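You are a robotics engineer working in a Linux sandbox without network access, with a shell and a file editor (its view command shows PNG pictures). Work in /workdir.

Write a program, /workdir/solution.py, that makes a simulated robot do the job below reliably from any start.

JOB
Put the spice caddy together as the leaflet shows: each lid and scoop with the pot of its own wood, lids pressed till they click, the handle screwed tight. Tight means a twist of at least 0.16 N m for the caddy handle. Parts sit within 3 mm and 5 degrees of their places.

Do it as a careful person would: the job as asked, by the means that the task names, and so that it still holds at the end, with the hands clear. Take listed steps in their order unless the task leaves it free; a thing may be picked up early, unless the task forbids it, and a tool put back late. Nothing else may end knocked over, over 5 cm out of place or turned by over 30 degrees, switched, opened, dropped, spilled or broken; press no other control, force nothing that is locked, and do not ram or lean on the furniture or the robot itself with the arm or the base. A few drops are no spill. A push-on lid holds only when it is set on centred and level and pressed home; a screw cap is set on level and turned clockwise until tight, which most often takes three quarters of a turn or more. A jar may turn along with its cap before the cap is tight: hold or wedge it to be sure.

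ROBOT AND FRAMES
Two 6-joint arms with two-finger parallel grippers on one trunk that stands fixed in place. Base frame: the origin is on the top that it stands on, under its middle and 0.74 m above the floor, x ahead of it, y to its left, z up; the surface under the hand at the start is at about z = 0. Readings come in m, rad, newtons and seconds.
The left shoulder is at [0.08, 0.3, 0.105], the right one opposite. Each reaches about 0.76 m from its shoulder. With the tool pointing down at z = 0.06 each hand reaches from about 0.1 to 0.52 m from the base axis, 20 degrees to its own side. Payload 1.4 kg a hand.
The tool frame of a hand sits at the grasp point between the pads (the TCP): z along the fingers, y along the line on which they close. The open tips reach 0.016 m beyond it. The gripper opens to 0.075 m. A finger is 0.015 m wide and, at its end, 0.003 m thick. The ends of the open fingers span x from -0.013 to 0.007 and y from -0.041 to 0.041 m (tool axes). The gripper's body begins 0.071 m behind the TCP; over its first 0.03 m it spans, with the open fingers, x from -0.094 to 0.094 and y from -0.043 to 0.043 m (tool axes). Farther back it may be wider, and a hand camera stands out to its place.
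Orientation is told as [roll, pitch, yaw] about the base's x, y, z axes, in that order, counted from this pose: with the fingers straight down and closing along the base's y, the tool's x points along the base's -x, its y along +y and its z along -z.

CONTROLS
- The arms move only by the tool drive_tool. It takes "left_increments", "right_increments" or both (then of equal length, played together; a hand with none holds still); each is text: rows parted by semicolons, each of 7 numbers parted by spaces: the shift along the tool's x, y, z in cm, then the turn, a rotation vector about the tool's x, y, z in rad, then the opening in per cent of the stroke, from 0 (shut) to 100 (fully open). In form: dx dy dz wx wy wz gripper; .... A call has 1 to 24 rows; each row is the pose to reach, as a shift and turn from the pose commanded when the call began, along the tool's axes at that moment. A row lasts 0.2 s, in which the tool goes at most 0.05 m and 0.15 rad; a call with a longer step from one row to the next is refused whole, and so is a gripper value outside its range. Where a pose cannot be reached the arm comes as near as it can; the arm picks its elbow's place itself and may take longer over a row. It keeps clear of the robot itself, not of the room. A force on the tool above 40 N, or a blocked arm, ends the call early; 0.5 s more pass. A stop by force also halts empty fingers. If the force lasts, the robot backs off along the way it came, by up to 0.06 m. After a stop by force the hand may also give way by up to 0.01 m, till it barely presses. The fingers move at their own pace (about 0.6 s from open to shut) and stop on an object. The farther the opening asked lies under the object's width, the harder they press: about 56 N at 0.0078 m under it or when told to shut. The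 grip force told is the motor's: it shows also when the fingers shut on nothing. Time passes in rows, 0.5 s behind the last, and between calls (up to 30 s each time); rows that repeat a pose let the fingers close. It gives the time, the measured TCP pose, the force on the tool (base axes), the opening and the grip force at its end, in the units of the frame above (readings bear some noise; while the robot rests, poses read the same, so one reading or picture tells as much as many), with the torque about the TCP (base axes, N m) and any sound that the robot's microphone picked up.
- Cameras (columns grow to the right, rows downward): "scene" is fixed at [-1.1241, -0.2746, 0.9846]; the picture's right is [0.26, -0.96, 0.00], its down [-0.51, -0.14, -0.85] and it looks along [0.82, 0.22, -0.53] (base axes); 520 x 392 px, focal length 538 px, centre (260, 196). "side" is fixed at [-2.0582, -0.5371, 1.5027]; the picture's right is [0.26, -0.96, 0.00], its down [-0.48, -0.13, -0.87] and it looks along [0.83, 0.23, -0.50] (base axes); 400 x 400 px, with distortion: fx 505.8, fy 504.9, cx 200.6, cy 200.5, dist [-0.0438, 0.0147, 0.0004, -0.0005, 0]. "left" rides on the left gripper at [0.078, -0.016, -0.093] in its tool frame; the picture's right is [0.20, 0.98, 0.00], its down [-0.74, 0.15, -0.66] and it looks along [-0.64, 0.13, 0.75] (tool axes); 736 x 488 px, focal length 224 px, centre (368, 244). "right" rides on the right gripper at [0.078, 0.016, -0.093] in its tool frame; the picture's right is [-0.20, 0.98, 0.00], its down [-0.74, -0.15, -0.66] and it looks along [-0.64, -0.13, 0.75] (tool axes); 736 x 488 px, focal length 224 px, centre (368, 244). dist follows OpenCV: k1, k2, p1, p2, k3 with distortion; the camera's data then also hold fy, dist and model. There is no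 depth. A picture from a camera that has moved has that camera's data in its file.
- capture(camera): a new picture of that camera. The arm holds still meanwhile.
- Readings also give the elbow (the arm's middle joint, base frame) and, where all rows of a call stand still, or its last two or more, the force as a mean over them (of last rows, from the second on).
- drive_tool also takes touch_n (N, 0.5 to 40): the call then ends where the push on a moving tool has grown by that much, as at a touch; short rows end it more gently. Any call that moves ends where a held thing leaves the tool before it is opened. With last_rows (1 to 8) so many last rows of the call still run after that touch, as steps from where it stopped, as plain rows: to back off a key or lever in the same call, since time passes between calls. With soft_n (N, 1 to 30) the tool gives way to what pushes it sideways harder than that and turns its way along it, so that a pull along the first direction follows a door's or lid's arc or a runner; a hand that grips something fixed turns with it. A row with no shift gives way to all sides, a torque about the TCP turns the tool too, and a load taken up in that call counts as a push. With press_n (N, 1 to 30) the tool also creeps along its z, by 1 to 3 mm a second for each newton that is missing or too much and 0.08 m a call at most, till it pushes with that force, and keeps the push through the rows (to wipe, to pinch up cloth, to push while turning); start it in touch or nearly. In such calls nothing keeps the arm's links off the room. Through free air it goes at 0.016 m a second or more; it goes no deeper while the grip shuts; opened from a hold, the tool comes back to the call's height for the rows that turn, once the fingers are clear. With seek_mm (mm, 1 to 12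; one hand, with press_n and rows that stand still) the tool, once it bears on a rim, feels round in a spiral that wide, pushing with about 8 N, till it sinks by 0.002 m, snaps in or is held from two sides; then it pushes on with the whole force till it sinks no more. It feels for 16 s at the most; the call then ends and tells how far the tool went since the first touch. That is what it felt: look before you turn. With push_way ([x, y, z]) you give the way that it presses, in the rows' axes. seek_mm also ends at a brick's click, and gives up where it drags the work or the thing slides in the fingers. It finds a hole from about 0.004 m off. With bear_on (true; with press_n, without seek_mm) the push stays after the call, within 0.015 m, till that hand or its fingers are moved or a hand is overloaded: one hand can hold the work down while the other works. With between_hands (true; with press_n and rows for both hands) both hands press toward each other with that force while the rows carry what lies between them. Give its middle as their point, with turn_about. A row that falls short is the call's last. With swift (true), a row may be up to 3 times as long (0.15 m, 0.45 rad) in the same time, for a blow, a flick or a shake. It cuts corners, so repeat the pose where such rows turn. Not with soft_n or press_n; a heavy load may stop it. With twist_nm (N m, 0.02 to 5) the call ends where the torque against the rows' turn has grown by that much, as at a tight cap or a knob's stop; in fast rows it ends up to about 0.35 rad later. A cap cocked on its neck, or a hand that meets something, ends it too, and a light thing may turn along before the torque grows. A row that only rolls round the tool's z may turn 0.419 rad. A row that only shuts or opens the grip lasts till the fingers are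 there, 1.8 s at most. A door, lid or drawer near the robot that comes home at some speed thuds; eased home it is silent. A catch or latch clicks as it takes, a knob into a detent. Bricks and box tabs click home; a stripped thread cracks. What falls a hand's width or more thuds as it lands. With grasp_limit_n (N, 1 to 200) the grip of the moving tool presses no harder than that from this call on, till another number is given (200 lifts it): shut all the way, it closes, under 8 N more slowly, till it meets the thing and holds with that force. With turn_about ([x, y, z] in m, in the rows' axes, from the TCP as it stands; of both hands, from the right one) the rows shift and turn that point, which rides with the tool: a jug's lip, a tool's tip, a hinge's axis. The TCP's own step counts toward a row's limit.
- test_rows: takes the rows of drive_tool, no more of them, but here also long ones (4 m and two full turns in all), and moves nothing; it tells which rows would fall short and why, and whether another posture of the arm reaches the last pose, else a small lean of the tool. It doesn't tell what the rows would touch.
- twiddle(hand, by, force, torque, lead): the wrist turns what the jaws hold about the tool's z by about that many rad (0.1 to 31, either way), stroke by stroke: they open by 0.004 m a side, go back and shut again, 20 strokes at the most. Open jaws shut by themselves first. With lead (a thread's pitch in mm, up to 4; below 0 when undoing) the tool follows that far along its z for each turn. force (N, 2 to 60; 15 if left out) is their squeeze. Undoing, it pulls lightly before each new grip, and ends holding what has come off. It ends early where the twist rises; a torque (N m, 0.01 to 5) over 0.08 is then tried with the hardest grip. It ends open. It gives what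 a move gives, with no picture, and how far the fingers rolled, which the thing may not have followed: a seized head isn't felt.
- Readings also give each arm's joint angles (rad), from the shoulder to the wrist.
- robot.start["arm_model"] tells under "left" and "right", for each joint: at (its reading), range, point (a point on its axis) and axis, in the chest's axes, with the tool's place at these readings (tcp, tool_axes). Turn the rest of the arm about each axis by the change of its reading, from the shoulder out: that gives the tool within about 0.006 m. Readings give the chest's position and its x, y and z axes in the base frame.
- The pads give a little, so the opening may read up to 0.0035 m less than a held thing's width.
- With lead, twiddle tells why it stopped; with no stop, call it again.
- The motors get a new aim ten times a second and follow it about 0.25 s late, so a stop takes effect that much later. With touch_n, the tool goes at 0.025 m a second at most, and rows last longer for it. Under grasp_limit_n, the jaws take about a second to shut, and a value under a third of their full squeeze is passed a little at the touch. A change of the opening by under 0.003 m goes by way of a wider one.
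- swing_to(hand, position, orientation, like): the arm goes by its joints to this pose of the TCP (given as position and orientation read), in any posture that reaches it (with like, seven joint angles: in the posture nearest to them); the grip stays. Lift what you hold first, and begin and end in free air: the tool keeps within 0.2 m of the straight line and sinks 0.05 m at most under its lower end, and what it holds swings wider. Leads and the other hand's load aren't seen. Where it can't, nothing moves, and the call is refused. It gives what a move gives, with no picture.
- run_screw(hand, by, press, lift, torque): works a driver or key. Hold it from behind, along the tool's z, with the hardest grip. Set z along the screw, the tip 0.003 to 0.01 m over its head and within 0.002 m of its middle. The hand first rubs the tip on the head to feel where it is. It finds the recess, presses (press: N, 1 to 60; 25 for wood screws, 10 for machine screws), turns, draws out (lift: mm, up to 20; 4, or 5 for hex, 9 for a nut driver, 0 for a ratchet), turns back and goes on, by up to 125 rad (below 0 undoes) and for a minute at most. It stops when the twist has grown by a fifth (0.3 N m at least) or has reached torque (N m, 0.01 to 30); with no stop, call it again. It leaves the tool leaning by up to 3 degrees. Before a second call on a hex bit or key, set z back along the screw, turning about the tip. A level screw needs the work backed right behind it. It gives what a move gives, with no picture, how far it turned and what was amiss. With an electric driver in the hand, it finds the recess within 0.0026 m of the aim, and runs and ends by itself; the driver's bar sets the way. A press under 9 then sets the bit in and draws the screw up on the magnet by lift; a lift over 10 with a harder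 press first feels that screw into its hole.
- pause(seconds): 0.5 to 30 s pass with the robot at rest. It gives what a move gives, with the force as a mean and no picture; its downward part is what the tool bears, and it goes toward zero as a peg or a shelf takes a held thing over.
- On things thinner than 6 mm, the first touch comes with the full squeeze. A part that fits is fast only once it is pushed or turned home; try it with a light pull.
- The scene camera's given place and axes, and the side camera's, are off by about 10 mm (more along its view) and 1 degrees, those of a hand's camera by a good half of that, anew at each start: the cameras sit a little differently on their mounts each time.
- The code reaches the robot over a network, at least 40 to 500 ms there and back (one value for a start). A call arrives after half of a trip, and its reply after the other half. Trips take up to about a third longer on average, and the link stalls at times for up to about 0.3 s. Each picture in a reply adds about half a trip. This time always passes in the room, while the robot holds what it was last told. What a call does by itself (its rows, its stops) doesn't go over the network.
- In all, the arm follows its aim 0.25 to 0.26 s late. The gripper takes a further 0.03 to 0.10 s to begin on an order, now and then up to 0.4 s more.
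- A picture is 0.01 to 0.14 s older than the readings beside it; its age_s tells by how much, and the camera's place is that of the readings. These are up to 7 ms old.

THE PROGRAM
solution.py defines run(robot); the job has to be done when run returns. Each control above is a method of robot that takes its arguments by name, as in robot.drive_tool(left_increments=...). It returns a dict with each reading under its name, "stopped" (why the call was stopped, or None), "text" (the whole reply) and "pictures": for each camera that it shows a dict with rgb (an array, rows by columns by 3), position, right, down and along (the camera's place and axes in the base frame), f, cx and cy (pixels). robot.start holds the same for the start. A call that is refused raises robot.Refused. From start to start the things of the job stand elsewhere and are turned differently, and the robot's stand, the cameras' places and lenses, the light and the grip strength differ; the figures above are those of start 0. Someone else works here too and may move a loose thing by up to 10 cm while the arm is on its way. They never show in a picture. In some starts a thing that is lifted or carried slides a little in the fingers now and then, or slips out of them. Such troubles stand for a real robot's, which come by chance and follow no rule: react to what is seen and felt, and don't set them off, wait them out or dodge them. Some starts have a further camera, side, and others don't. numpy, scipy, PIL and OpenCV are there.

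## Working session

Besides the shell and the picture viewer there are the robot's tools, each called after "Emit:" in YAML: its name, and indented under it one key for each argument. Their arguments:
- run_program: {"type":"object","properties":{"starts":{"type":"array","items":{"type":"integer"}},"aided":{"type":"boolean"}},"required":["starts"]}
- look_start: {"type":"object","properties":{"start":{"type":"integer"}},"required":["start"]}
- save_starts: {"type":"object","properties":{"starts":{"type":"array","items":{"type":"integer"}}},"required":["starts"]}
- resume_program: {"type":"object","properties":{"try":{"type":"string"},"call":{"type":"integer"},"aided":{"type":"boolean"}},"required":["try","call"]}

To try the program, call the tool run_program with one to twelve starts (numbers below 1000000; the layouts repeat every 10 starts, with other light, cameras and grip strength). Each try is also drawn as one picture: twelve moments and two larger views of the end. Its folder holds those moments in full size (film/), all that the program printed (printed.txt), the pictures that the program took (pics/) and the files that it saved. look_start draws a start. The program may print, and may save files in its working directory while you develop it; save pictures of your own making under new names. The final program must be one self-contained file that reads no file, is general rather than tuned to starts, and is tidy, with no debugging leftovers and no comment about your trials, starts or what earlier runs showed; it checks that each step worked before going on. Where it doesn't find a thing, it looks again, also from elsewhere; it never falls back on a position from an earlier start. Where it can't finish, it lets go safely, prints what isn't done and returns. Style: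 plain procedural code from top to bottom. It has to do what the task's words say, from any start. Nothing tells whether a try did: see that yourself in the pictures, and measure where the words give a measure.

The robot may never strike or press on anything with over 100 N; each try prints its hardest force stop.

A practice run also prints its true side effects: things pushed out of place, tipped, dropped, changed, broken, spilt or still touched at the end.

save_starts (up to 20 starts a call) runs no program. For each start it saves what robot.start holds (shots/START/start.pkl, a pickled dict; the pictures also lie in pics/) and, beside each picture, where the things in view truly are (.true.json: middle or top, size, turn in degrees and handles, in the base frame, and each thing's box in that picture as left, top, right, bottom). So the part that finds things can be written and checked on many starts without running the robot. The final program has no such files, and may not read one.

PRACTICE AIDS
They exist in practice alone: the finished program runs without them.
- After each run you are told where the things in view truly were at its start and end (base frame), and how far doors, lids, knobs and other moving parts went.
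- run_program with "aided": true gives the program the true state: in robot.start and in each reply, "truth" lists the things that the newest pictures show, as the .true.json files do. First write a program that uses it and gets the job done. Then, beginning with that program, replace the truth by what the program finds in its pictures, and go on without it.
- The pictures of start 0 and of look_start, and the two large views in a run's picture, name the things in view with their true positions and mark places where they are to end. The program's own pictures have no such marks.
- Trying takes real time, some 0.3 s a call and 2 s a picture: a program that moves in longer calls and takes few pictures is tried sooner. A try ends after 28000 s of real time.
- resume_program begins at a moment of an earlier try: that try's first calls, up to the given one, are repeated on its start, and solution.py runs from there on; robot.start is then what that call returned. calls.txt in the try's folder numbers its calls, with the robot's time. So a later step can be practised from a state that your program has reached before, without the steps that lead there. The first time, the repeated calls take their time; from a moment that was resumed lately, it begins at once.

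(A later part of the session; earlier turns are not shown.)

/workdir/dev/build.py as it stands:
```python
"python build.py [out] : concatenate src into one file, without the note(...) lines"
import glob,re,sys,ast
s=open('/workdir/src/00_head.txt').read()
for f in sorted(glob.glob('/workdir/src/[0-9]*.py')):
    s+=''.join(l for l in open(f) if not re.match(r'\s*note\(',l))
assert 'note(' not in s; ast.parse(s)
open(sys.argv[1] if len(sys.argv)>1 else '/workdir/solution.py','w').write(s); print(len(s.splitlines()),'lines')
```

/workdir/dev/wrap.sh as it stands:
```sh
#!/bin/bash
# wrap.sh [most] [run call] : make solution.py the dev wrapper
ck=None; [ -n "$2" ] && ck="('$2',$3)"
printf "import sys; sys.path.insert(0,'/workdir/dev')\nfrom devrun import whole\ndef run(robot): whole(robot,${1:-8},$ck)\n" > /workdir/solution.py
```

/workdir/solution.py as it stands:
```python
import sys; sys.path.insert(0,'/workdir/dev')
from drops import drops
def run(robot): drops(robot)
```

```bash
cd /workdir; python dev/build.py; cp solution.py dev/safe2.py; cp -r src dev/src_bak3; cat dev/sb.py dev/sv.py dev/check.py dev/drops.py dev/replay.py dev/rec.py
```

```text
1865 lines
"survey bench: python sb.py run_start ... ; redoes take_stock offline from the first pictures"
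from replay import *
import time,core
def setup(run):
    N=open(folder(run)+'/notes.txt').read().splitlines(); n=int([l for l in N if 'STEP' in l][0].split()[0]); L=load(run,False)[:n+1]; T={}; views=[]
    dec=lambda p:{**p,'rgb':cv2.imdecode(p['rgb'],1)}
    job=new_job(type('R',(),{'start':L[0][2]}))
    for i,(name,kw,r) in enumerate(L):
        for t in r.get('truth') or []:
            if t['name'] in NAMES: T[NAMES[t['name']]]=t
        if 'left_opening' in r: job.reply=r
        for h,p in (r.get('pictures') or {}).items():
            if h in SIDES and name in('start','capture'): views.append(dict(make_view(job,h,dec(p)),call=i))
    for h in SIDES:
        own=[v for v in views if v['hand']==h]; measure_mount(job,h,own); measure_table_colour(job,h,own); job.joints[h]=own[-1]['joints']
    return job,views,T
def errs(job,T):
    o=[]
    for k in THINGS:
        if k not in job.poses: o.append(k+' MISSING'); continue
        if k not in T or k=='leaflet': continue
        e=apply(inv(job.poses[k]),T[k]['centre'])[:2]*1e3
        if norm(e)>20: o.append(f'{k} {e.round()}')
    return o
def crop(job,v,name,pose=None,size=250):
    P=inv(camera_of(job,v))@job.poses[name] if pose is None else pose
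    return edgeplot(v,SHAPES[name],P,in_the_way(job,v,name),size)
RUNS=[os.path.basename(d) for d in sorted(glob.glob('/workdir/runs/02[24]_*'))]
if __name__=='__main__':
    for run in [r for r in RUNS if len(sys.argv)<2 or r[-2:] in sys.argv[1:]]:
        t0=time.time(); job,views,T=setup(run); NOTES.clear(); take_stock(job,views)
        print(run[-2:],errs(job,T),[x for x in NOTES if 'weeded' in x],round(time.time()-t0),flush=True)
"python sv.py run : errors of the first survey"
from replay import *
for d in sorted(glob.glob(f'/workdir/runs/{sys.argv[1]}*')):
    run=os.path.basename(d); n=int([l for l in open(d+'/notes.txt') if 'STEP' in l][0].split()[0]); job=load_ck(run,n); T={}
    for _,kw,r in load(run,False)[:n+1]:
        for t in r.get('truth') or []:
            if t['name'] in NAMES: T[NAMES[t['name']]]=t
    o=[]
    for k in THINGS:
        if k not in job.poses: o.append(k+' MISSING'); continue
        if k not in T or k=='leaflet': continue
        e=apply(inv(job.poses[k]),T[k]['centre'])[:2]*1e3
        if norm(e)>12: o.append(f'{k} {e.round()}')
    print(run,o)
"python check.py run : true misplacements at the end of aided runs, and what moved when"
from data import *
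import sys,os
Z={'handle':.076,'pot':.0365,'lid':.0713,'scoop':.0243}
for d in sorted(glob.glob(f'/workdir/runs/{sys.argv[1]}*')):
    T={}
    for n,kw,r in load(os.path.basename(d),False):
        for t in r.get('truth') or []:
            if t['name'] in NAMES: T[NAMES[t['name']]]=t
    out=[]
    if 'board' in T:
      B=tpose(T['board'])
      for n,P in PLACES.items():
        if n not in T: out.append(n+' unseen'); continue
        t=T[n]; e=np.r_[(np.array(t['centre'])-(B@P)[:3,3])[:2],t['centre'][2]-Z[SHAPES[n]['kind']]]*1000; a=(t['yaw']-T['board']['yaw']+180)%360-180 if 'scoop' in n else 0
        if norm(e)>2.2 or abs(a)>3 or t['tilt']>2: out.append(f'{n} {e.round()} yaw {a} tilt {t["tilt"]}')
    N=open(d+'/notes.txt').read().splitlines()
    print(os.path.basename(d),out or 'OK',N[-1][:60],'|','; '.join(x.replace('SETBACK ','')[:70] for x in N if 'SETBACK' in x))
"dev: drop parts on purpose and take pictures of them"
from devrun import *
from data import NAMES
BACK={v:k for k,v in NAMES.items()}
def drops(robot,ck=None,names=None):
    job=start(robot,ck); rng=np.random.default_rng(int(abs(robot.start['pictures']['left']['rgb'].sum()))%1000 if not ck else ck[1])
    if not ck: take_stock(job,get_ready(job))
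    for name in names or [n for n in list(PLACES)[::-1]]:
        if name not in job.poses: continue
        try:
            job.tried.clear(); c=pose_costs(job,name,job.poses[name],True); h,i=np.unravel_index(np.argmin(c),c.shape); hand=list(SIDES)[h]
            grip(job,hand,name,grasps_of(name)[i],None); lift(job,hand,drawn_up(true_tool(job,hand),HOVER))
            for k in range(200):
                onb=rng.random()<(.7 if 'scoop' in name else .25)
                p=apply(job.poses['board'],[rng.uniform(-.1,.1),rng.uniform(-.07,.03),0]) if onb else np.r_[rng.uniform(.2,.45),rng.uniform(-.15,.4),0]
                b=np.arctan2(*(p-arm_base(hand))[1::-1]); tool=shift(p[0],p[1],rng.uniform(.07,.17))@facing(b+rng.uniform(-1,1),rng.uniform(0,.6)); q=joints_to_reach(job,hand,tool)
                if leeway(q)>.08 and clearance(job,hand,q[None],STROKE,job.held[hand]).min()>.02: break
            travel(job,hand,q); at=held_pose(job,hand)[:3,3]; set_fingers(job,hand,min(STROKE,job.reply[hand+'_opening']+.015)); lose_held(job,hand); job.robot.pause(seconds=2)
            recover(job); job.robot.capture(camera='scene'); T=job.robot.truth[BACK[name]]; job.lost[name]=shift(*T['centre'][:2])
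            say('DROP',name,at*1e3,'->',T['centre'],T['yaw'],T['tilt'])
            if T['centre'][2]>-.01:
                for d in (.28,.2):
                    v=look_down_on(job,np.r_[(at[:2] if d>.25 else T['centre'][:2]),0],d); check_things(job,v); checkpoint(job); say('SHOT',name)
        except Setback as e:
            say('SETBACK',e)
            try: recover(job)
            except Setback: pass
            if job.held: finish(job)
"offline: job state of a run at a call, and its picture"
from data import *
import pickle,gzip,os,sys
def folder(run): return sorted(glob.glob(f'/workdir/runs/{run}*'))[0]
def load_ck(run,n):
    p=folder(run)+f'/ck{n}.pkl'; job=pickle.load(gzip.open(p+'.gz') if os.path.exists(p+'.gz') else open(p,'rb')); job.shapes=dict(SHAPES); return job
def edgeplot(v,form,pose,oth,size=380):
    e=visible_edges(v,form,pose,oth); off,st=find_steps(v,e,2); u=e['pixels']; c=(u.min(0)+u.max(0))/2; s=size/((u.max(0)-u.min(0)).max()+30)
    M=np.array([[-s,0,size/2+s*c[0]],[0,-s,size/2+s*c[1]]]); im=cv2.warpAffine((255*(v['rgb']/255)**.7).astype(np.uint8),M,(size,size),flags=cv2.INTER_CUBIC)
    tol=.6+.25*MM*v['f']/apply(pose,e['at'])[:,2]
    for q,o,g,t in zip(u@M[:,:2].T+M[:,2],off,st,tol): cv2.circle(im,(int(q[0]*16),int(q[1]*16)),20,(0,0,255) if g<3 else (0,255,0) if abs(o)<t else (255,0,0) if o>0 else (255,0,255),-1,cv2.LINE_AA,4)
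    return im
def view_at(run,n):
    "job and view just after the capture that is call n"
    job=load_ck(run,n); n0=int(open(folder(run)+'/n0.txt').read()); L=load(run,False); p=L[n-n0][2]['pictures']; h=list(p)[0]
    return job,make_view(job,h,{**p[h],'rgb':cv2.imdecode(p[h]['rgb'],1)})
import pickle,json,numpy as np,cv2
class Rec:
    "dev-only proxy that logs calls and replies"
    def __init__(s,robot):
        s._r=robot; s.start=robot.start; s.Refused=robot.Refused; s.f=open('log.pkl','wb'); s.n=0; s.truth={}; s.put('start',{},robot.start)
    def put(s,name,kw,r):
        r=dict(r)
        for t in r.get('truth') or []: s.truth[t['name']]=t
        if r.get('pictures'): r['pictures']={c:{**p,'rgb':cv2.imencode('.png',p['rgb'],[cv2.IMWRITE_PNG_COMPRESSION,1])[1]} for c,p in r['pictures'].items()}
        pickle.dump((name,kw,r),s.f); s.f.flush()
    def __getattr__(s,name):
        def call(**kw):
            r=getattr(s._r,name)(**kw); s.n+=1; s.put(name,kw,r); return r
        return call
def load(run,pics=True):
    import glob
    f=open(glob.glob(f'/workdir/runs/{run}*')[0]+'/log.pkl','rb'); out=[]
    while True:
        try: name,kw,r=pickle.load(f)
        except (EOFError,pickle.UnpicklingError): return out
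        if r.get('pictures') and pics: r['pictures']={c:{**p,'rgb':cv2.imdecode(p['rgb'],1)} for c,p in r['pictures'].items()}
        out.append((name,kw,r))
```

Emit:
run_program:
  starts: [100,101,102,103,104,105,106,107,108,109]

```text
start 100: the program ran to its end; ended at 937 s after 544 calls; force stops 0; side effects: none; picture: runs/027_start100/film.png
truly, at the start (base frame, m): caddy board middle [0.321, 0.187, 0.017], turned 35.0 degrees; ash spice pot middle [0.747, 0.225, 0.025], turned 57.0 degrees; ash spice scoop middle [0.139, -0.11, 0.021], turned 76.0 degrees; cherry spice pot middle [0.604, 0.258, 0.025], turned 50.0 degrees; cherry spice scoop middle [0.134, 0.094, 0.007], turned 5.0 degrees; walnut spice pot middle [0.513, 0.339, 0.025], turned -159.0 degrees; walnut spice scoop middle [0.248, -0.056, 0.014], turned -103.0 degrees; ash pot lid middle [0.301, -0.2, 0.016], turned -40.0 degrees; cherry pot lid middle [0.492, 0.119, 0.016], turned -145.0 degrees; walnut pot lid middle [-0.037, -0.131, 0.016], turned 59.0 degrees; caddy handle middle [0.778, 0.316, 0.056], turned 139.0 degrees; scoop rest middle [0.187, -0.065, 0.007], turned -131.0 degrees; leaflet middle [0.571, -0.075, 0.133], turned -134.0 degrees
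truly, at the end (base frame, m): caddy board middle [0.318, 0.19, 0.017], turned 36.0 degrees; ash spice pot middle [0.226, 0.181, 0.036], turned -27.0 degrees; ash spice scoop middle [0.288, 0.096, 0.024], turned 36.0 degrees; cherry spice pot middle [0.292, 0.227, 0.036], turned 10.0 degrees; cherry spice scoop middle [0.352, 0.143, 0.024], turned 36.0 degrees; walnut spice pot middle [0.356, 0.274, 0.036], turned -168.0 degrees; walnut spice scoop middle [0.417, 0.191, 0.024], turned 36.0 degrees; ash pot lid middle [0.226, 0.181, 0.071], turned 20.0 degrees; cherry pot lid middle [0.292, 0.227, 0.071], turned 169.0 degrees; walnut pot lid middle [0.356, 0.274, 0.071], turned -30.0 degrees; caddy handle middle [0.323, 0.184, 0.076], turned 131.0 degrees; scoop rest middle [0.187, -0.065, 0.007], turned -131.0 degrees; oiled scoop middle [-0.143, -0.413, 0.024], turned -45.0 degrees
Trying again: the walnut scoop does not sit in its place.
The caddy is put together.

start 101: the program ran to its end; ended at 973 s after 546 calls; force stops 0; side effects: none; picture: runs/027_start101/film.png
truly, at the start (base frame, m): caddy board middle [0.357, 0.199, 0.017], turned -91.0 degrees; ash spice pot middle [0.333, 0.426, 0.025], turned 156.0 degrees; ash spice scoop middle [0.17, -0.025, 0.007], turned -119.0 degrees; cherry spice pot middle [0.16, 0.487, 0.025], turned -161.0 degrees; cherry spice scoop middle [0.285, -0.256, 0.007], turned 140.0 degrees; walnut spice pot middle [0.215, 0.631, 0.025], turned 115.0 degrees; walnut spice scoop middle [0.223, 0.132, 0.007], turned 122.0 degrees; ash pot lid middle [0.564, -0.063, 0.016], turned -101.0 degrees; cherry pot lid middle [0.384, 0.013, 0.016], turned 116.0 degrees; walnut pot lid middle [0.488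, -0.27, 0.016], turned -142.0 degrees; caddy handle middle [0.385, 0.544, 0.056], turned -165.0 degrees; leaflet middle [0.571, 0.304, 0.133], turned -92.0 degrees; oiled scoop middle [0.341, -0.543, 0.024], turned 0.0 degrees; scoop rest middle [0.266, -0.08, 0.007], turned -90.0 degrees; oiled spoon middle [0.158, -0.531, 0.02], turned 0.0 degrees; oiled scoop middle [0.341, -0.634, 0.024], turned 0.0 degrees
truly, at the end (base frame, m): caddy board middle [0.356, 0.2, 0.017], turned -91.0 degrees; ash spice pot middle [0.404, 0.279, 0.036], turned 139.0 degrees; ash spice scoop middle [0.301, 0.282, 0.024], turned -92.0 degrees; cherry spice pot middle [0.402, 0.198, 0.036], turned -178.0 degrees; cherry spice scoop middle [0.3, 0.201, 0.024], turned -91.0 degrees; walnut spice pot middle [0.401, 0.119, 0.036], turned 24.0 degrees; walnut spice scoop middle [0.297, 0.121, 0.024], turned -91.0 degrees; ash pot lid middle [0.404, 0.279, 0.071], turned -72.0 degrees; cherry pot lid middle [0.402, 0.198, 0.071], turned -169.0 degrees; walnut pot lid middle [0.401, 0.119, 0.071], turned -20.0 degrees; caddy handle middle [0.349, 0.2, 0.076], turned 139.0 degrees; oiled spoon middle [0.158, -0.531, 0.02], turned 0.0 degrees; oiled scoop middle [0.341, -0.543, 0.024], turned 0.0 degrees; oiled spoon middle [0.158, -0.6, 0.02], turned 0.0 degrees; oiled spoon rest middle [0.162, -0.635, 0.007], turned -90.0 degrees; scoop rest middle [0.266, -0.08, 0.007], turned -90.0 degrees
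Trying again: the walnut lid did not go into its place.
Trying again: the walnut lid did not go into its place.
Trying again: the walnut lid did not go into its place.
Trying again: the walnut lid cannot be put down as it is held.
Trying again: the cherry scoop does not sit in its place.
The caddy is put together.

start 102: the program ran to its end; ended at 1088 s after 590 calls; force stops 1, the hardest at 44 N; side effects: none; picture: runs/027_start102/film.png
truly, at the start (base frame, m): caddy board middle [0.253, 0.122, 0.017], turned 153.0 degrees; ash spice pot middle [0.352, 0.512, 0.025], turned -99.0 degrees; ash spice scoop middle [0.185, -0.263, 0.007], turned 20.0 degrees; cherry spice pot middle [0.316, 0.341, 0.025], turned 3.0 degrees; cherry spice scoop middle [0.175, -0.204, 0.007], turned -178.0 degrees; walnut spice pot middle [0.452, 0.354, 0.025], turned -175.0 degrees; walnut spice scoop middle [0.492, -0.306, 0.007], turned -71.0 degrees; ash pot lid middle [0.348, -0.342, 0.016], turned 21.0 degrees; cherry pot lid middle [0.454, -0.044, 0.016], turned -133.0 degrees; walnut pot lid middle [0.447, -0.171, 0.016], turned 19.0 degrees; caddy handle middle [0.262, 0.48, 0.056], turned 7.0 degrees; scoop rest middle [0.293, -0.158, 0.007], turned -115.0 degrees; leaflet middle [0.611, 0.113, 0.133], turned -89.0 degrees; oiled scoop middle [0.341, -0.643, 0.024], turned 0.0 degrees; oiled spoon middle [0.158, -0.631, 0.02], turned 0.0 degrees
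truly, at the end (base frame, m): caddy board middle [0.252, 0.119, 0.017], turned 151.0 degrees; ash spice pot middle [0.3, 0.04, 0.036], turned -173.0 degrees; ash spice scoop middle [0.35, 0.134, 0.024], turned 147.0 degrees; cherry spice pot middle [0.229, 0.078, 0.036], turned -85.0 degrees; cherry spice scoop middle [0.28, 0.17, 0.024], turned 151.0 degrees; walnut spice pot middle [0.159, 0.116, 0.036], turned 126.0 degrees; walnut spice scoop middle [0.209, 0.207, 0.024], turned 156.0 degrees; ash pot lid middle [0.3, 0.04, 0.071], turned 81.0 degrees; cherry pot lid middle [0.229, 0.078, 0.071], turned -103.0 degrees; walnut pot lid middle [0.159, 0.116, 0.071], turned 79.0 degrees; caddy handle middle [0.255, 0.126, 0.076], turned -48.0 degrees; scoop rest middle [0.293, -0.158, 0.007], turned -115.0 degrees; oiled spoon middle [0.158, -0.631, 0.02], turned 0.0 degrees; oiled scoop middle [0.341, -0.643, 0.024], turned 0.0 degrees; oiled spoon middle [0.158, -0.7, 0.02], turned 0.0 degrees; oiled spoon rest middle [0.162, -0.735, 0.007], turned -90.0 degrees
Trying again: the ash lid did not go into its place.
Trying again: the ash lid did not go into its place.
Trying again: the walnut lid did not go into its place.
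Trying again: the walnut lid did not go into its place.
Trying again: the walnut lid did not go into its place.
Trying again: the walnut scoop does not sit in its place.
Trying again: the left arm was stopped: stopped in row 7 (left hand): the force on the tool passed its limit at 44 N (the readings are from after the stop); the commanded pose is now the measured one.
Trying again: the walnut scoop is not where it was.
Trying again: the walnut scoop is not where it was.
Trying again: no hand can take the walnut scoop to its place.
Trying again: no hand can take the walnut scoop to its place.
Trying again: no hand can take the walnut scoop to its place.
Trying again: no hand can take the walnut scoop to its place.
Trying again: no hand can take the walnut scoop to its place.
Trying again: no hand can take the walnut scoop to its place.
Trying again: no hand can take the walnut scoop to its place.
Giving up: too much has gone wrong with the walnut scoop.
Not done: walnut scoop.

start 103: the program ran to its end; ended at 1057 s after 573 calls; force stops 0; side effects: none; picture: runs/027_start103/film.png
truly, at the start (base frame, m): caddy board middle [0.458, 0.194, 0.017], turned -68.0 degrees; ash spice pot middle [0.677, 0.343, 0.025], turned -96.0 degrees; ash spice scoop middle [0.222, -0.102, 0.007], turned 117.0 degrees; cherry spice pot middle [0.728, 0.218, 0.025], turned 29.0 degrees; cherry spice scoop middle [0.344, -0.03, 0.007], turned -28.0 degrees; walnut spice pot middle [0.473, 0.446, 0.025], turned 28.0 degrees; walnut spice scoop middle [0.248, 0.136, 0.007], turned -7.0 degrees; ash pot lid middle [-0.001, -0.125, 0.016], turned -52.0 degrees; cherry pot lid middle [0.098, 0.091, 0.016], turned -71.0 degrees; walnut pot lid middle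 [0.256, -0.188, 0.016], turned 132.0 degrees; caddy handle middle [0.591, 0.485, 0.056], turned -29.0 degrees; scoop rest middle [0.131, -0.032, 0.007], turned -135.0 degrees; leaflet middle [0.596, -0.038, 0.133], turned -135.0 degrees
truly, at the end (base frame, m): caddy board middle [0.459, 0.194, 0.017], turned -69.0 degrees; ash spice pot middle [0.475, 0.285, 0.036], turned -110.0 degrees; ash spice scoop middle [0.378, 0.248, 0.024], turned -69.0 degrees; cherry spice pot middle [0.503, 0.21, 0.036], turned 65.0 degrees; cherry spice scoop middle [0.407, 0.174, 0.024], turned -69.0 degrees; walnut spice pot middle [0.531, 0.135, 0.036], turned 2.0 degrees; walnut spice scoop middle [0.434, 0.099, 0.024], turned -70.0 degrees; ash pot lid middle [0.475, 0.285, 0.071], turned 111.0 degrees; cherry pot lid middle [0.503, 0.21, 0.071], turned 31.0 degrees; walnut pot lid middle [0.531, 0.135, 0.071], turned -169.0 degrees; caddy handle middle [0.452, 0.191, 0.076], turned -70.0 degrees; scoop rest middle [0.131, -0.032, 0.007], turned -135.0 degrees; oiled scoop middle [-0.143, -0.413, 0.024], turned -45.0 degrees
Trying again: the ash pot did not go into its place.
Trying again: the ash pot did not go into its place.
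Trying again: the ash pot did not go into its place.
Trying again: the ash pot did not go into its place.
Trying again: the ash pot did not go into its place.
Trying again: the cherry lid did not go into its place.
The caddy is put together.

start 104: the program ran to its end; ended at 975 s after 501 calls; force stops 0; side effects: none; picture: runs/027_start104/film.png
truly, at the start (base frame, m): caddy board middle [0.378, 0.251, 0.017], turned -88.0 degrees; ash spice pot middle [0.379, 0.466, 0.025], turned 27.0 degrees; ash spice scoop middle [0.455, -0.253, 0.007], turned 118.0 degrees; cherry spice pot middle [0.529, 0.523, 0.025], turned -146.0 degrees; cherry spice scoop middle [0.213, 0.116, 0.007], turned 179.0 degrees; walnut spice pot middle [0.216, 0.24, 0.025], turned -170.0 degrees; walnut spice scoop middle [0.359, -0.176, 0.007], turned -99.0 degrees; ash pot lid middle [0.44, -0.147, 0.016], turned 146.0 degrees; cherry pot lid middle [0.424, 0.003, 0.016], turned -40.0 degrees; walnut pot lid middle [0.075, -0.082, 0.016], turned -30.0 degrees; caddy handle middle [0.254, 0.432, 0.056], turned 166.0 degrees; oiled scoop middle [0.341, -0.543, 0.024], turned 0.0 degrees; scoop rest middle [0.266, -0.08, 0.007], turned -90.0 degrees; oiled spoon middle [0.158, -0.531, 0.02], turned 0.0 degrees; oiled scoop middle [0.341, -0.634, 0.024], turned 0.0 degrees; oiled scoop rest middle [0.336, -0.635, 0.007], turned -90.0 degrees
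truly, at the end (base frame, m): caddy board middle [0.376, 0.251, 0.017], turned -89.0 degrees; ash spice pot middle [0.42, 0.332, 0.036], turned 13.0 degrees; ash spice scoop middle [0.316, 0.329, 0.024], turned -89.0 degrees; cherry spice pot middle [0.422, 0.253, 0.036], turned -114.0 degrees; cherry spice scoop middle [0.318, 0.25, 0.024], turned -88.0 degrees; walnut spice pot middle [0.424, 0.173, 0.036], turned 162.0 degrees; walnut spice scoop middle [0.321, 0.169, 0.024], turned -88.0 degrees; ash pot lid middle [0.42, 0.332, 0.071], turned -169.0 degrees; cherry pot lid middle [0.422, 0.253, 0.071], turned 49.0 degrees; walnut pot lid middle [0.424, 0.173, 0.071], turned -45.0 degrees; caddy handle middle [0.368, 0.251, 0.076], turned 124.0 degrees; oiled spoon middle [0.158, -0.531, 0.02], turned 0.0 degrees; oiled scoop middle [0.341, -0.543, 0.024], turned 0.0 degrees; oiled spoon middle [0.158, -0.6, 0.02], turned 0.0 degrees; oiled spoon rest middle [0.162, -0.635, 0.007], turned -90.0 degrees; scoop rest middle [0.266, -0.08, 0.007], turned -90.0 degrees
Trying again: the cherry scoop does not sit in its place.
The caddy is put together.

start 105: the program ran to its end; ended at 729 s after 445 calls; force stops 0; side effects: none; picture: runs/027_start105/film.png
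truly, at the start (base frame, m): caddy board middle [0.383, 0.206, 0.017], turned 102.0 degrees; ash spice pot middle [0.283, 0.549, 0.025], turned 169.0 degrees; ash spice scoop middle [0.416, -0.243, 0.007], turned -36.0 degrees; cherry spice pot middle [0.217, 0.422, 0.025], turned 103.0 degrees; cherry spice scoop middle [0.277, 0.016, 0.007], turned -167.0 degrees; walnut spice pot middle [0.506, 0.478, 0.025], turned -23.0 degrees; walnut spice scoop middle [0.197, -0.221, 0.007], turned 80.0 degrees; ash pot lid middle [0.162, -0.012, 0.016], turned -130.0 degrees; cherry pot lid middle [0.431, 0.002, 0.016], turned 93.0 degrees; walnut pot lid middle [0.423, -0.099, 0.016], turned 11.0 degrees; caddy handle middle [0.228, 0.314, 0.056], turned 77.0 degrees; scoop rest middle [0.321, -0.111, 0.007], turned -89.0 degrees; oiled scoop middle [0.341, -0.543, 0.024], turned 0.0 degrees; oiled spoon middle [0.158, -0.531, 0.02], turned 0.0 degrees; oiled scoop middle [0.341, -0.634, 0.024], turned 0.0 degrees; oiled scoop rest middle [0.336, -0.635, 0.007], turned -90.0 degrees
truly, at the end (base frame, m): caddy board middle [0.385, 0.205, 0.017], turned 101.0 degrees; ash spice pot middle [0.355, 0.118, 0.036], turned 67.0 degrees; ash spice scoop middle [0.457, 0.138, 0.024], turned 102.0 degrees; cherry spice pot middle [0.339, 0.195, 0.036], turned -51.0 degrees; cherry spice scoop middle [0.44, 0.215, 0.024], turned 102.0 degrees; walnut spice pot middle [0.324, 0.274, 0.036], turned -13.0 degrees; walnut spice scoop middle [0.426, 0.296, 0.024], turned 102.0 degrees; ash pot lid middle [0.355, 0.118, 0.071], turned -85.0 degrees; cherry pot lid middle [0.339, 0.195, 0.071], turned 136.0 degrees; walnut pot lid middle [0.324, 0.274, 0.071], turned 55.0 degrees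; caddy handle middle [0.392, 0.206, 0.076], turned 30.0 degrees; oiled spoon middle [0.158, -0.531, 0.02], turned 0.0 degrees; oiled scoop middle [0.341, -0.543, 0.024], turned 0.0 degrees; oiled spoon middle [0.158, -0.6, 0.02], turned 0.0 degrees; scoop rest middle [0.321, -0.111, 0.007], turned -89.0 degrees; oiled spoon rest middle [0.162, -0.635, 0.007], turned -90.0 degrees
Trying again: the ash pot is not where it was.
The caddy is put together.

start 106: the program ran to its end; ended at 1253 s after 513 calls; force stops 0; side effects: none; picture: runs/027_start106/film.png
truly, at the start (base frame, m): caddy board middle [0.266, 0.211, 0.017], turned -21.0 degrees; ash spice pot middle [0.307, 0.491, 0.025], turned 151.0 degrees; ash spice scoop middle [0.12, -0.046, 0.007], turned -8.0 degrees; cherry spice pot middle [0.398, 0.544, 0.025], turned -101.0 degrees; cherry spice scoop middle [0.142, -0.127, 0.007], turned -164.0 degrees; walnut spice pot middle [0.277, 0.393, 0.025], turned -106.0 degrees; walnut spice scoop middle [0.195, 0.023, 0.007], turned 48.0 degrees; ash pot lid middle [0.335, -0.315, 0.016], turned -18.0 degrees; cherry pot lid middle [0.358, -0.152, 0.016], turned -47.0 degrees; walnut pot lid middle [0.475, -0.152, 0.016], turned 1.0 degrees; caddy handle middle [0.164, 0.492, 0.056], turned -53.0 degrees; leaflet middle [0.531, 0.139, 0.133], turned -89.0 degrees; scoop rest middle [0.226, -0.11, 0.007], turned -85.0 degrees; oiled scoop middle [0.291, -0.593, 0.024], turned 0.0 degrees; oiled spoon middle [0.108, -0.581, 0.02], turned 0.0 degrees; oiled scoop rest middle [0.286, -0.685, 0.007], turned -90.0 degrees
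truly, at the end (base frame, m): caddy board middle [0.266, 0.211, 0.017], turned -21.0 degrees; ash spice pot middle [0.307, 0.491, 0.025], turned 151.0 degrees; ash spice scoop middle [0.12, -0.046, 0.007], turned -8.0 degrees; cherry spice pot middle [0.398, 0.544, 0.025], turned -101.0 degrees; cherry spice scoop middle [0.142, -0.127, 0.007], turned -164.0 degrees; walnut spice pot middle [0.277, 0.393, 0.025], turned -106.0 degrees; walnut spice scoop middle [0.195, 0.023, 0.007], turned 48.0 degrees; ash pot lid middle [0.335, -0.315, 0.016], turned -18.0 degrees; cherry pot lid middle [0.358, -0.152, 0.016], turned -47.0 degrees; walnut pot lid middle [0.475, -0.152, 0.016], turned 1.0 degrees; caddy handle middle [0.207, 0.536, 0.015], turned -40.0 degrees; oiled scoop middle [0.291, -0.593, 0.024], turned 0.0 degrees; oiled spoon middle [0.108, -0.581, 0.02], turned 0.0 degrees; scoop rest middle [0.226, -0.11, 0.007], turned -85.0 degrees; oiled spoon middle [0.108, -0.65, 0.02], turned 0.0 degrees; oiled scoop middle [0.291, -0.684, 0.024], turned 0.0 degrees
Trying again: the handle is not where it was.
Trying again: the fingers did not close on the handle as they should.
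Trying again: the handle is not where it was.
Trying again: the handle is not to be found.
Trying again: the handle is not to be found.
Trying again: the right arm did not get where it was sent.
Trying again: the right arm did not get where it was sent.
Trying again: the handle is not to be found.
Trying again: the handle is not to be found.
Trying again: the handle is not to be found.
Trying again: the handle is not to be found.
Giving up: too much has gone wrong with the handle.
Not done: handle, ash pot, cherry pot, walnut pot, ash lid, cherry lid, walnut lid, ash scoop, cherry scoop, walnut scoop.

start 107: the program ran to its end; ended at 1560 s after 735 calls; force stops 0; side effects: none; picture: runs/027_start107/film.png
truly, at the start (base frame, m): caddy board middle [0.332, 0.231, 0.017], turned -93.0 degrees; ash spice pot middle [0.352, 0.689, 0.025], turned 32.0 degrees; ash spice scoop middle [0.493, -0.194, 0.007], turned -43.0 degrees; cherry spice pot middle [0.454, 0.43, 0.025], turned 52.0 degrees; cherry spice scoop middle [0.186, 0.035, 0.007], turned -180.0 degrees; walnut spice pot middle [0.261, 0.423, 0.025], turned -1.0 degrees; walnut spice scoop middle [0.197, -0.181, 0.007], turned -165.0 degrees; ash pot lid middle [0.572, -0.058, 0.016], turned -165.0 degrees; cherry pot lid middle [0.189, 0.098, 0.016], turned 176.0 degrees; walnut pot lid middle [0.378, 0.027, 0.016], turned -66.0 degrees; caddy handle middle [0.162, 0.234, 0.056], turned 94.0 degrees; leaflet middle [0.607, 0.248, 0.133], turned -91.0 degrees; oiled scoop middle [0.341, -0.543, 0.024], turned 0.0 degrees; scoop rest middle [0.266, -0.08, 0.007], turned -90.0 degrees; oiled spoon middle [0.158, -0.531, 0.02], turned 0.0 degrees; oiled scoop middle [0.341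, -0.634, 0.024], turned 0.0 degrees
truly, at the end (base frame, m): caddy board middle [0.33, 0.232, 0.017], turned -93.0 degrees; ash spice pot middle [0.38, 0.309, 0.036], turned -15.0 degrees; ash spice scoop middle [0.081, 0.091, 0.007], turned 174.0 degrees; cherry spice pot middle [0.376, 0.23, 0.036], turned -25.0 degrees; cherry spice scoop middle [0.186, 0.035, 0.007], turned -180.0 degrees; walnut spice pot middle [0.372, 0.15, 0.036], turned -22.0 degrees; walnut spice scoop middle [0.197, -0.181, 0.007], turned -165.0 degrees; ash pot lid middle [0.38, 0.309, 0.071], turned -135.0 degrees; cherry pot lid middle [0.376, 0.23, 0.071], turned -94.0 degrees; walnut pot lid middle [0.372, 0.15, 0.071], turned -51.0 degrees; caddy handle middle [0.322, 0.232, 0.076], turned 78.0 degrees; oiled spoon middle [0.158, -0.531, 0.02], turned 0.0 degrees; oiled scoop middle [0.341, -0.543, 0.024], turned 0.0 degrees; oiled spoon middle [0.158, -0.6, 0.02], turned 0.0 degrees; oiled spoon rest middle [0.162, -0.635, 0.007], turned -90.0 degrees; oiled scoop middle [0.341, -0.634, 0.024], turned 0.0 degrees
Trying again: the right arm was stopped: stopped in row 5 (right hand): the held thing left the tool; the commanded pose is now the measured one.
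Trying again: the left arm was stopped: stopped in row 9 (left hand): the held thing left the tool; the commanded pose is now the measured one.
Trying again: the ash scoop is not to be found.
Trying again: the ash scoop is not where it was.
Trying again: the ash scoop is not to be found.
Trying again: the ash scoop is not to be found.
Trying again: the ash scoop is not to be found.
Trying again: the ash scoop is not where it was.
Trying again: the ash scoop is not where it was.
Trying again: no hand can take the ash scoop to its place.
Giving up: too much has gone wrong with the ash scoop.
Not done: ash scoop, cherry scoop, walnut scoop.

start 108: the program ran to its end; ended at 806 s after 482 calls; force stops 0; side effects: none; picture: runs/027_start108/film.png
truly, at the start (base frame, m): caddy board middle [0.392, 0.144, 0.017], turned -142.0 degrees; ash spice pot middle [0.679, 0.351, 0.025], turned -57.0 degrees; ash spice scoop middle [0.319, -0.067, 0.007], turned 55.0 degrees; cherry spice pot middle [0.39, 0.386, 0.025], turned 97.0 degrees; cherry spice scoop middle [0.26, -0.212, 0.007], turned 39.0 degrees; walnut spice pot middle [0.573, 0.259, 0.025], turned 167.0 degrees; walnut spice scoop middle [0.092, -0.112, 0.017], turned 153.0 degrees; ash pot lid middle [0.039, 0.144, 0.016], turned -108.0 degrees; cherry pot lid middle [0.228, -0.09, 0.016], turned -136.0 degrees; walnut pot lid middle [0.263, 0.259, 0.016], turned -83.0 degrees; caddy handle middle [0.518, 0.5, 0.056], turned -124.0 degrees; scoop rest middle [0.12, -0.055, 0.007], turned -150.0 degrees; leaflet middle [0.547, -0.066, 0.133], turned -129.0 degrees
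truly, at the end (base frame, m): caddy board middle [0.393, 0.141, 0.017], turned -143.0 degrees; ash spice pot middle [0.485, 0.153, 0.036], turned -124.0 degrees; ash spice scoop middle [0.421, 0.234, 0.024], turned -142.0 degrees; cherry spice pot middle [0.421, 0.105, 0.036], turned 43.0 degrees; cherry spice scoop middle [0.359, 0.188, 0.024], turned -143.0 degrees; walnut spice pot middle [0.357, 0.056, 0.036], turned 129.0 degrees; walnut spice scoop middle [0.294, 0.139, 0.024], turned -142.0 degrees; ash pot lid middle [0.485, 0.153, 0.071], turned -77.0 degrees; cherry pot lid middle [0.421, 0.105, 0.071], turned -91.0 degrees; walnut pot lid middle [0.357, 0.056, 0.071], turned -100.0 degrees; caddy handle middle [0.388, 0.147, 0.076], turned -162.0 degrees; scoop rest middle [0.12, -0.055, 0.007], turned -150.0 degrees; oiled scoop middle [-0.143, -0.413, 0.024], turned -45.0 degrees; leaflet middle [0.547, -0.066, 0.133], turned -129.0 degrees
Trying again: the ash scoop does not sit in its place.
The caddy is put together.

start 109: the program ran to its end; ended at 984 s after 516 calls; force stops 0; side effects: none; picture: runs/027_start109/film.png
truly, at the start (base frame, m): caddy board middle [0.239, 0.179, 0.017], turned 94.0 degrees; ash spice pot middle [0.221, 0.443, 0.025], turned 81.0 degrees; ash spice scoop middle [0.423, -0.329, 0.007], turned -162.0 degrees; cherry spice pot middle [0.548, 0.397, 0.025], turned -94.0 degrees; cherry spice scoop middle [0.312, -0.328, 0.007], turned 12.0 degrees; walnut spice pot middle [0.419, 0.33, 0.025], turned -78.0 degrees; walnut spice scoop middle [0.186, -0.15, 0.007], turned 18.0 degrees; ash pot lid middle [0.156, -0.033, 0.016], turned 167.0 degrees; cherry pot lid middle [0.414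, 0.082, 0.016], turned 12.0 degrees; walnut pot lid middle [0.337, -0.129, 0.016], turned 95.0 degrees; caddy handle middle [0.492, 0.473, 0.056], turned 19.0 degrees; scoop rest middle [0.266, -0.18, 0.007], turned -90.0 degrees; oiled scoop middle [0.341, -0.643, 0.024], turned 0.0 degrees; oiled spoon middle [0.158, -0.631, 0.02], turned 0.0 degrees; leaflet middle [0.6, 0.079, 0.133], turned -92.0 degrees
truly, at the end (base frame, m): caddy board middle [0.239, 0.178, 0.017], turned 95.0 degrees; ash spice pot middle [0.199, 0.095, 0.036], turned -20.0 degrees; ash spice scoop middle [0.303, 0.104, 0.024], turned 95.0 degrees; cherry spice pot middle [0.194, 0.174, 0.036], turned -120.0 degrees; cherry spice scoop middle [0.296, 0.183, 0.024], turned 95.0 degrees; walnut spice pot middle [0.186, 0.254, 0.036], turned -59.0 degrees; walnut spice scoop middle [0.29, 0.262, 0.024], turned 95.0 degrees; ash pot lid middle [0.199, 0.095, 0.071], turned 139.0 degrees; cherry pot lid middle [0.194, 0.174, 0.071], turned -153.0 degrees; walnut pot lid middle [0.186, 0.254, 0.071], turned 171.0 degrees; caddy handle middle [0.247, 0.178, 0.076], turned -35.0 degrees; scoop rest middle [0.266, -0.18, 0.007], turned -90.0 degrees; oiled spoon middle [0.158, -0.631, 0.02], turned 0.0 degrees; oiled scoop middle [0.341, -0.643, 0.024], turned 0.0 degrees; oiled spoon middle [0.158, -0.7, 0.02], turned 0.0 degrees; oiled spoon rest middle [0.162, -0.735, 0.007], turned -90.0 degrees
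Trying again: the cherry lid is not where it was.
Trying again: the ash scoop does not sit in its place.
The caddy is put together.
```

View /workdir/runs/027_start106/film.png

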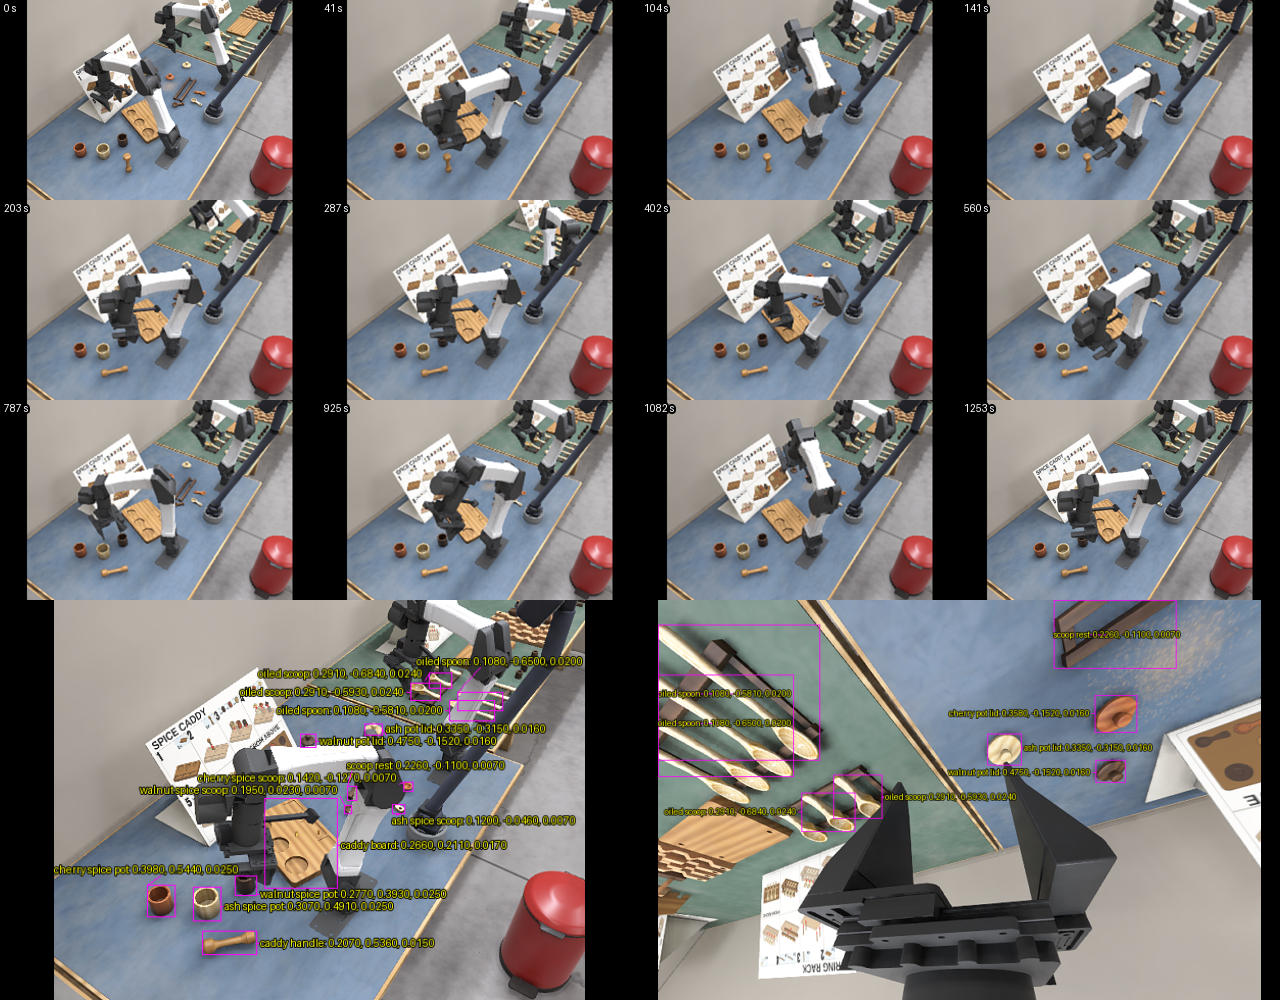

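```bash
cd /workdir; ls runs/027_start106 runs/027_start106/pics | head -60; sed -n 1,60p runs/027_start106/calls.txt | cut -c1-200
```

```text
runs/027_start106:
calls.txt
film
film.png
pics
printed.txt
solution.py

runs/027_start106/pics:
000_left.json
000_left.png
000_right.json
000_right.png
000_scene.json
000_scene.png
000_side.json
000_side.png
007_left.json
007_left.png
010_left.json
010_left.png
012_left.json
012_left.png
015_left.json
015_left.png
017_left.json
017_left.png
020_left.json
020_left.png
022_right.json
022_right.png
025_right.json
025_right.png
027_right.json
027_right.png
030_right.json
030_right.png
034_right.json
034_right.png
038_right.json
038_right.png
041_right.json
041_right.png
043_right.json
043_right.png
048_left.json
048_left.png
050_left.json
050_left.png
053_left.json
053_left.png
055_left.json
055_left.png
058_left.json
058_left.png
060_left.json
060_left.png
063_right.json
063_right.png
065_right.json
1 1.2 s drive_tool
2 3.0 s drive_tool
3 4.2 s drive_tool
4 5.8 s drive_tool
5 9.3 s drive_tool
6 9.7 s capture
7 13.0 s drive_tool
8 13.3 s capture
9 16.6 s drive_tool
10 17.0 s capture
11 19.9 s drive_tool
12 20.3 s capture
13 23.9 s drive_tool
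14 24.3 s capture
15 28.0 s drive_tool
16 28.3 s capture
17 30.2 s drive_tool
18 30.5 s capture
19 33.6 s drive_tool
20 34.0 s capture
21 37.1 s drive_tool
22 37.5 s capture
23 41.2 s drive_tool
24 41.5 s capture
25 73.5 s drive_tool
26 76.3 s drive_tool
27 76.6 s capture
28 78.8 s drive_tool
29 81.1 s drive_tool
30 81.4 s capture
31 85.0 s drive_tool
32 85.3 s capture
33 90.0 s drive_tool
34 90.3 s capture
35 93.7 s drive_tool
36 96.4 s drive_tool
37 96.8 s capture
38 99.8 s drive_tool
39 100.2 s capture
40 103.5 s drive_tool
41 104.0 s capture
42 106.8 s drive_tool
43 107.2 s capture
44 110.8 s drive_tool
45 111.1 s capture
46 114.8 s drive_tool
47 115.1 s capture
48 118.0 s drive_tool
49 118.4 s capture
50 121.7 s drive_tool
51 122.0 s capture
52 124.8 s drive_tool
53 125.2 s capture
54 128.8 s drive_tool
55 129.1 s capture
56 140.6 s drive_tool
57 142.5 s drive_tool
58 142.8 s capture
59 146.0 s drive_tool
60 148.5 s drive_tool
```

```bash
cd /workdir; sed -n 56,90p runs/027_start106/calls.txt | tr '\n' ';'; python - <<'E'
import glob,cv2,numpy as np,json
fs=sorted(glob.glob('/workdir/runs/027_start106/pics/*.png'))
print([f.split('/')[-1][:-4] for f in fs][:60])
E
```

```text
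56 140.6 s drive_tool;57 142.5 s drive_tool;58 142.8 s capture;59 146.0 s drive_tool;60 148.5 s drive_tool;61 149.0 s capture;62 151.7 s drive_tool;63 153.8 s drive_tool;64 155.1 s drive_tool;65 156.4 s drive_tool;66 157.9 s drive_tool;67 159.8 s drive_tool;68 161.9 s drive_tool;69 163.8 s drive_tool;70 164.1 s capture;71 166.3 s drive_tool;72 168.0 s drive_tool;73 168.4 s capture;74 171.3 s drive_tool;75 171.7 s capture;76 175.8 s drive_tool;77 176.2 s capture;78 179.4 s drive_tool;79 181.5 s drive_tool;80 181.9 s capture;81 184.9 s drive_tool;82 185.2 s capture;83 188.4 s drive_tool;84 188.8 s capture;85 191.6 s drive_tool;86 192.0 s capture;87 195.7 s drive_tool;88 196.1 s capture;89 200.0 s drive_tool;90 200.4 s capture;['000_left', '000_right', '000_scene', '000_side', '007_left', '010_left', '012_left', '015_left', '017_left', '020_left', '022_right', '025_right', '027_right', '030_right', '034_right', '038_right', '041_right', '043_right', '048_left', '050_left', '053_left', '055_left', '058_left', '060_left', '063_right', '065_right', '068_right', '070_right', '074_left', '078_left', '088_left', '092_left', '094_left', '096_left', '100_left', '102_left', '104_left', '107_left', '109_left', '111_left', '114_right', '116_right', '118_right', '120_right', '125_left', '127_left', '129_left', '132_left', '134_left', '137_left', '140_left', '144_left', '146_left', '151_right', '156_left', '159_right', '161_right', '164_right', '166_right', '169_left']
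```

```bash
cd /workdir; cat > dev/mont.py <<'E'
"python mont.py run a b [cols] : montage of the program's pictures a..b (by order)"
import glob,cv2,numpy as np,sys
fs=[f for f in sorted(glob.glob(glob.glob(f'/workdir/runs/{sys.argv[1]}*')[0]+'/pics/*.png'))]
a,b=int(sys.argv[2]),int(sys.argv[3]); c=int(sys.argv[4]) if len(sys.argv)>4 else 3
ims=[]
for f in fs[a:b]:
    im=cv2.resize(cv2.imread(f),(1440//c,int(1440//c*488/736)),interpolation=cv2.INTER_AREA); cv2.putText(im,f.split('/')[-1][:-4],(5,20),0,.6,(0,0,255),2); ims.append(im)
while len(ims)%c: ims.append(ims[0]*0)
cv2.imwrite('/workdir/pics/m.png',np.vstack([np.hstack(ims[i:i+c]) for i in range(0,len(ims),c)])); print(len(fs))
E
python dev/mont.py 027_start106 14 32 4
```

```text
214
```

View /workdir/pics/m.png

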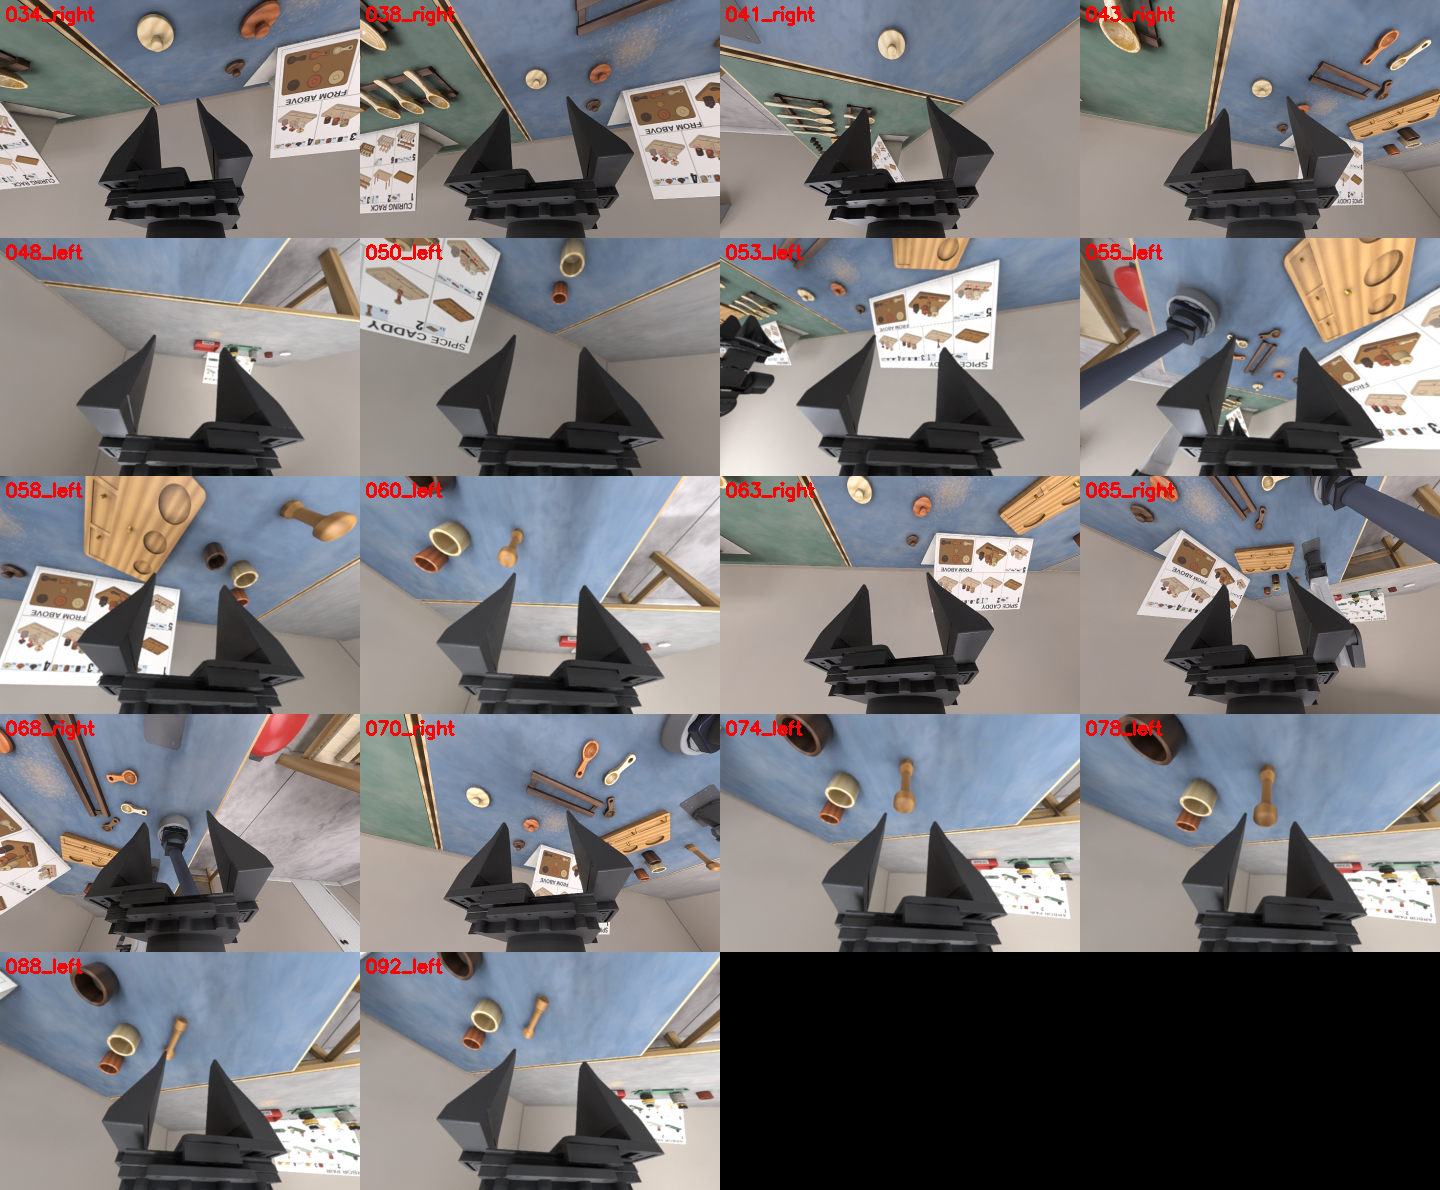

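```bash
cd /workdir; dev/wrap.sh 10; cat solution.py
```

```text
import sys; sys.path.insert(0,'/workdir/dev')
from devrun import whole
def run(robot): whole(robot,10,None)
```

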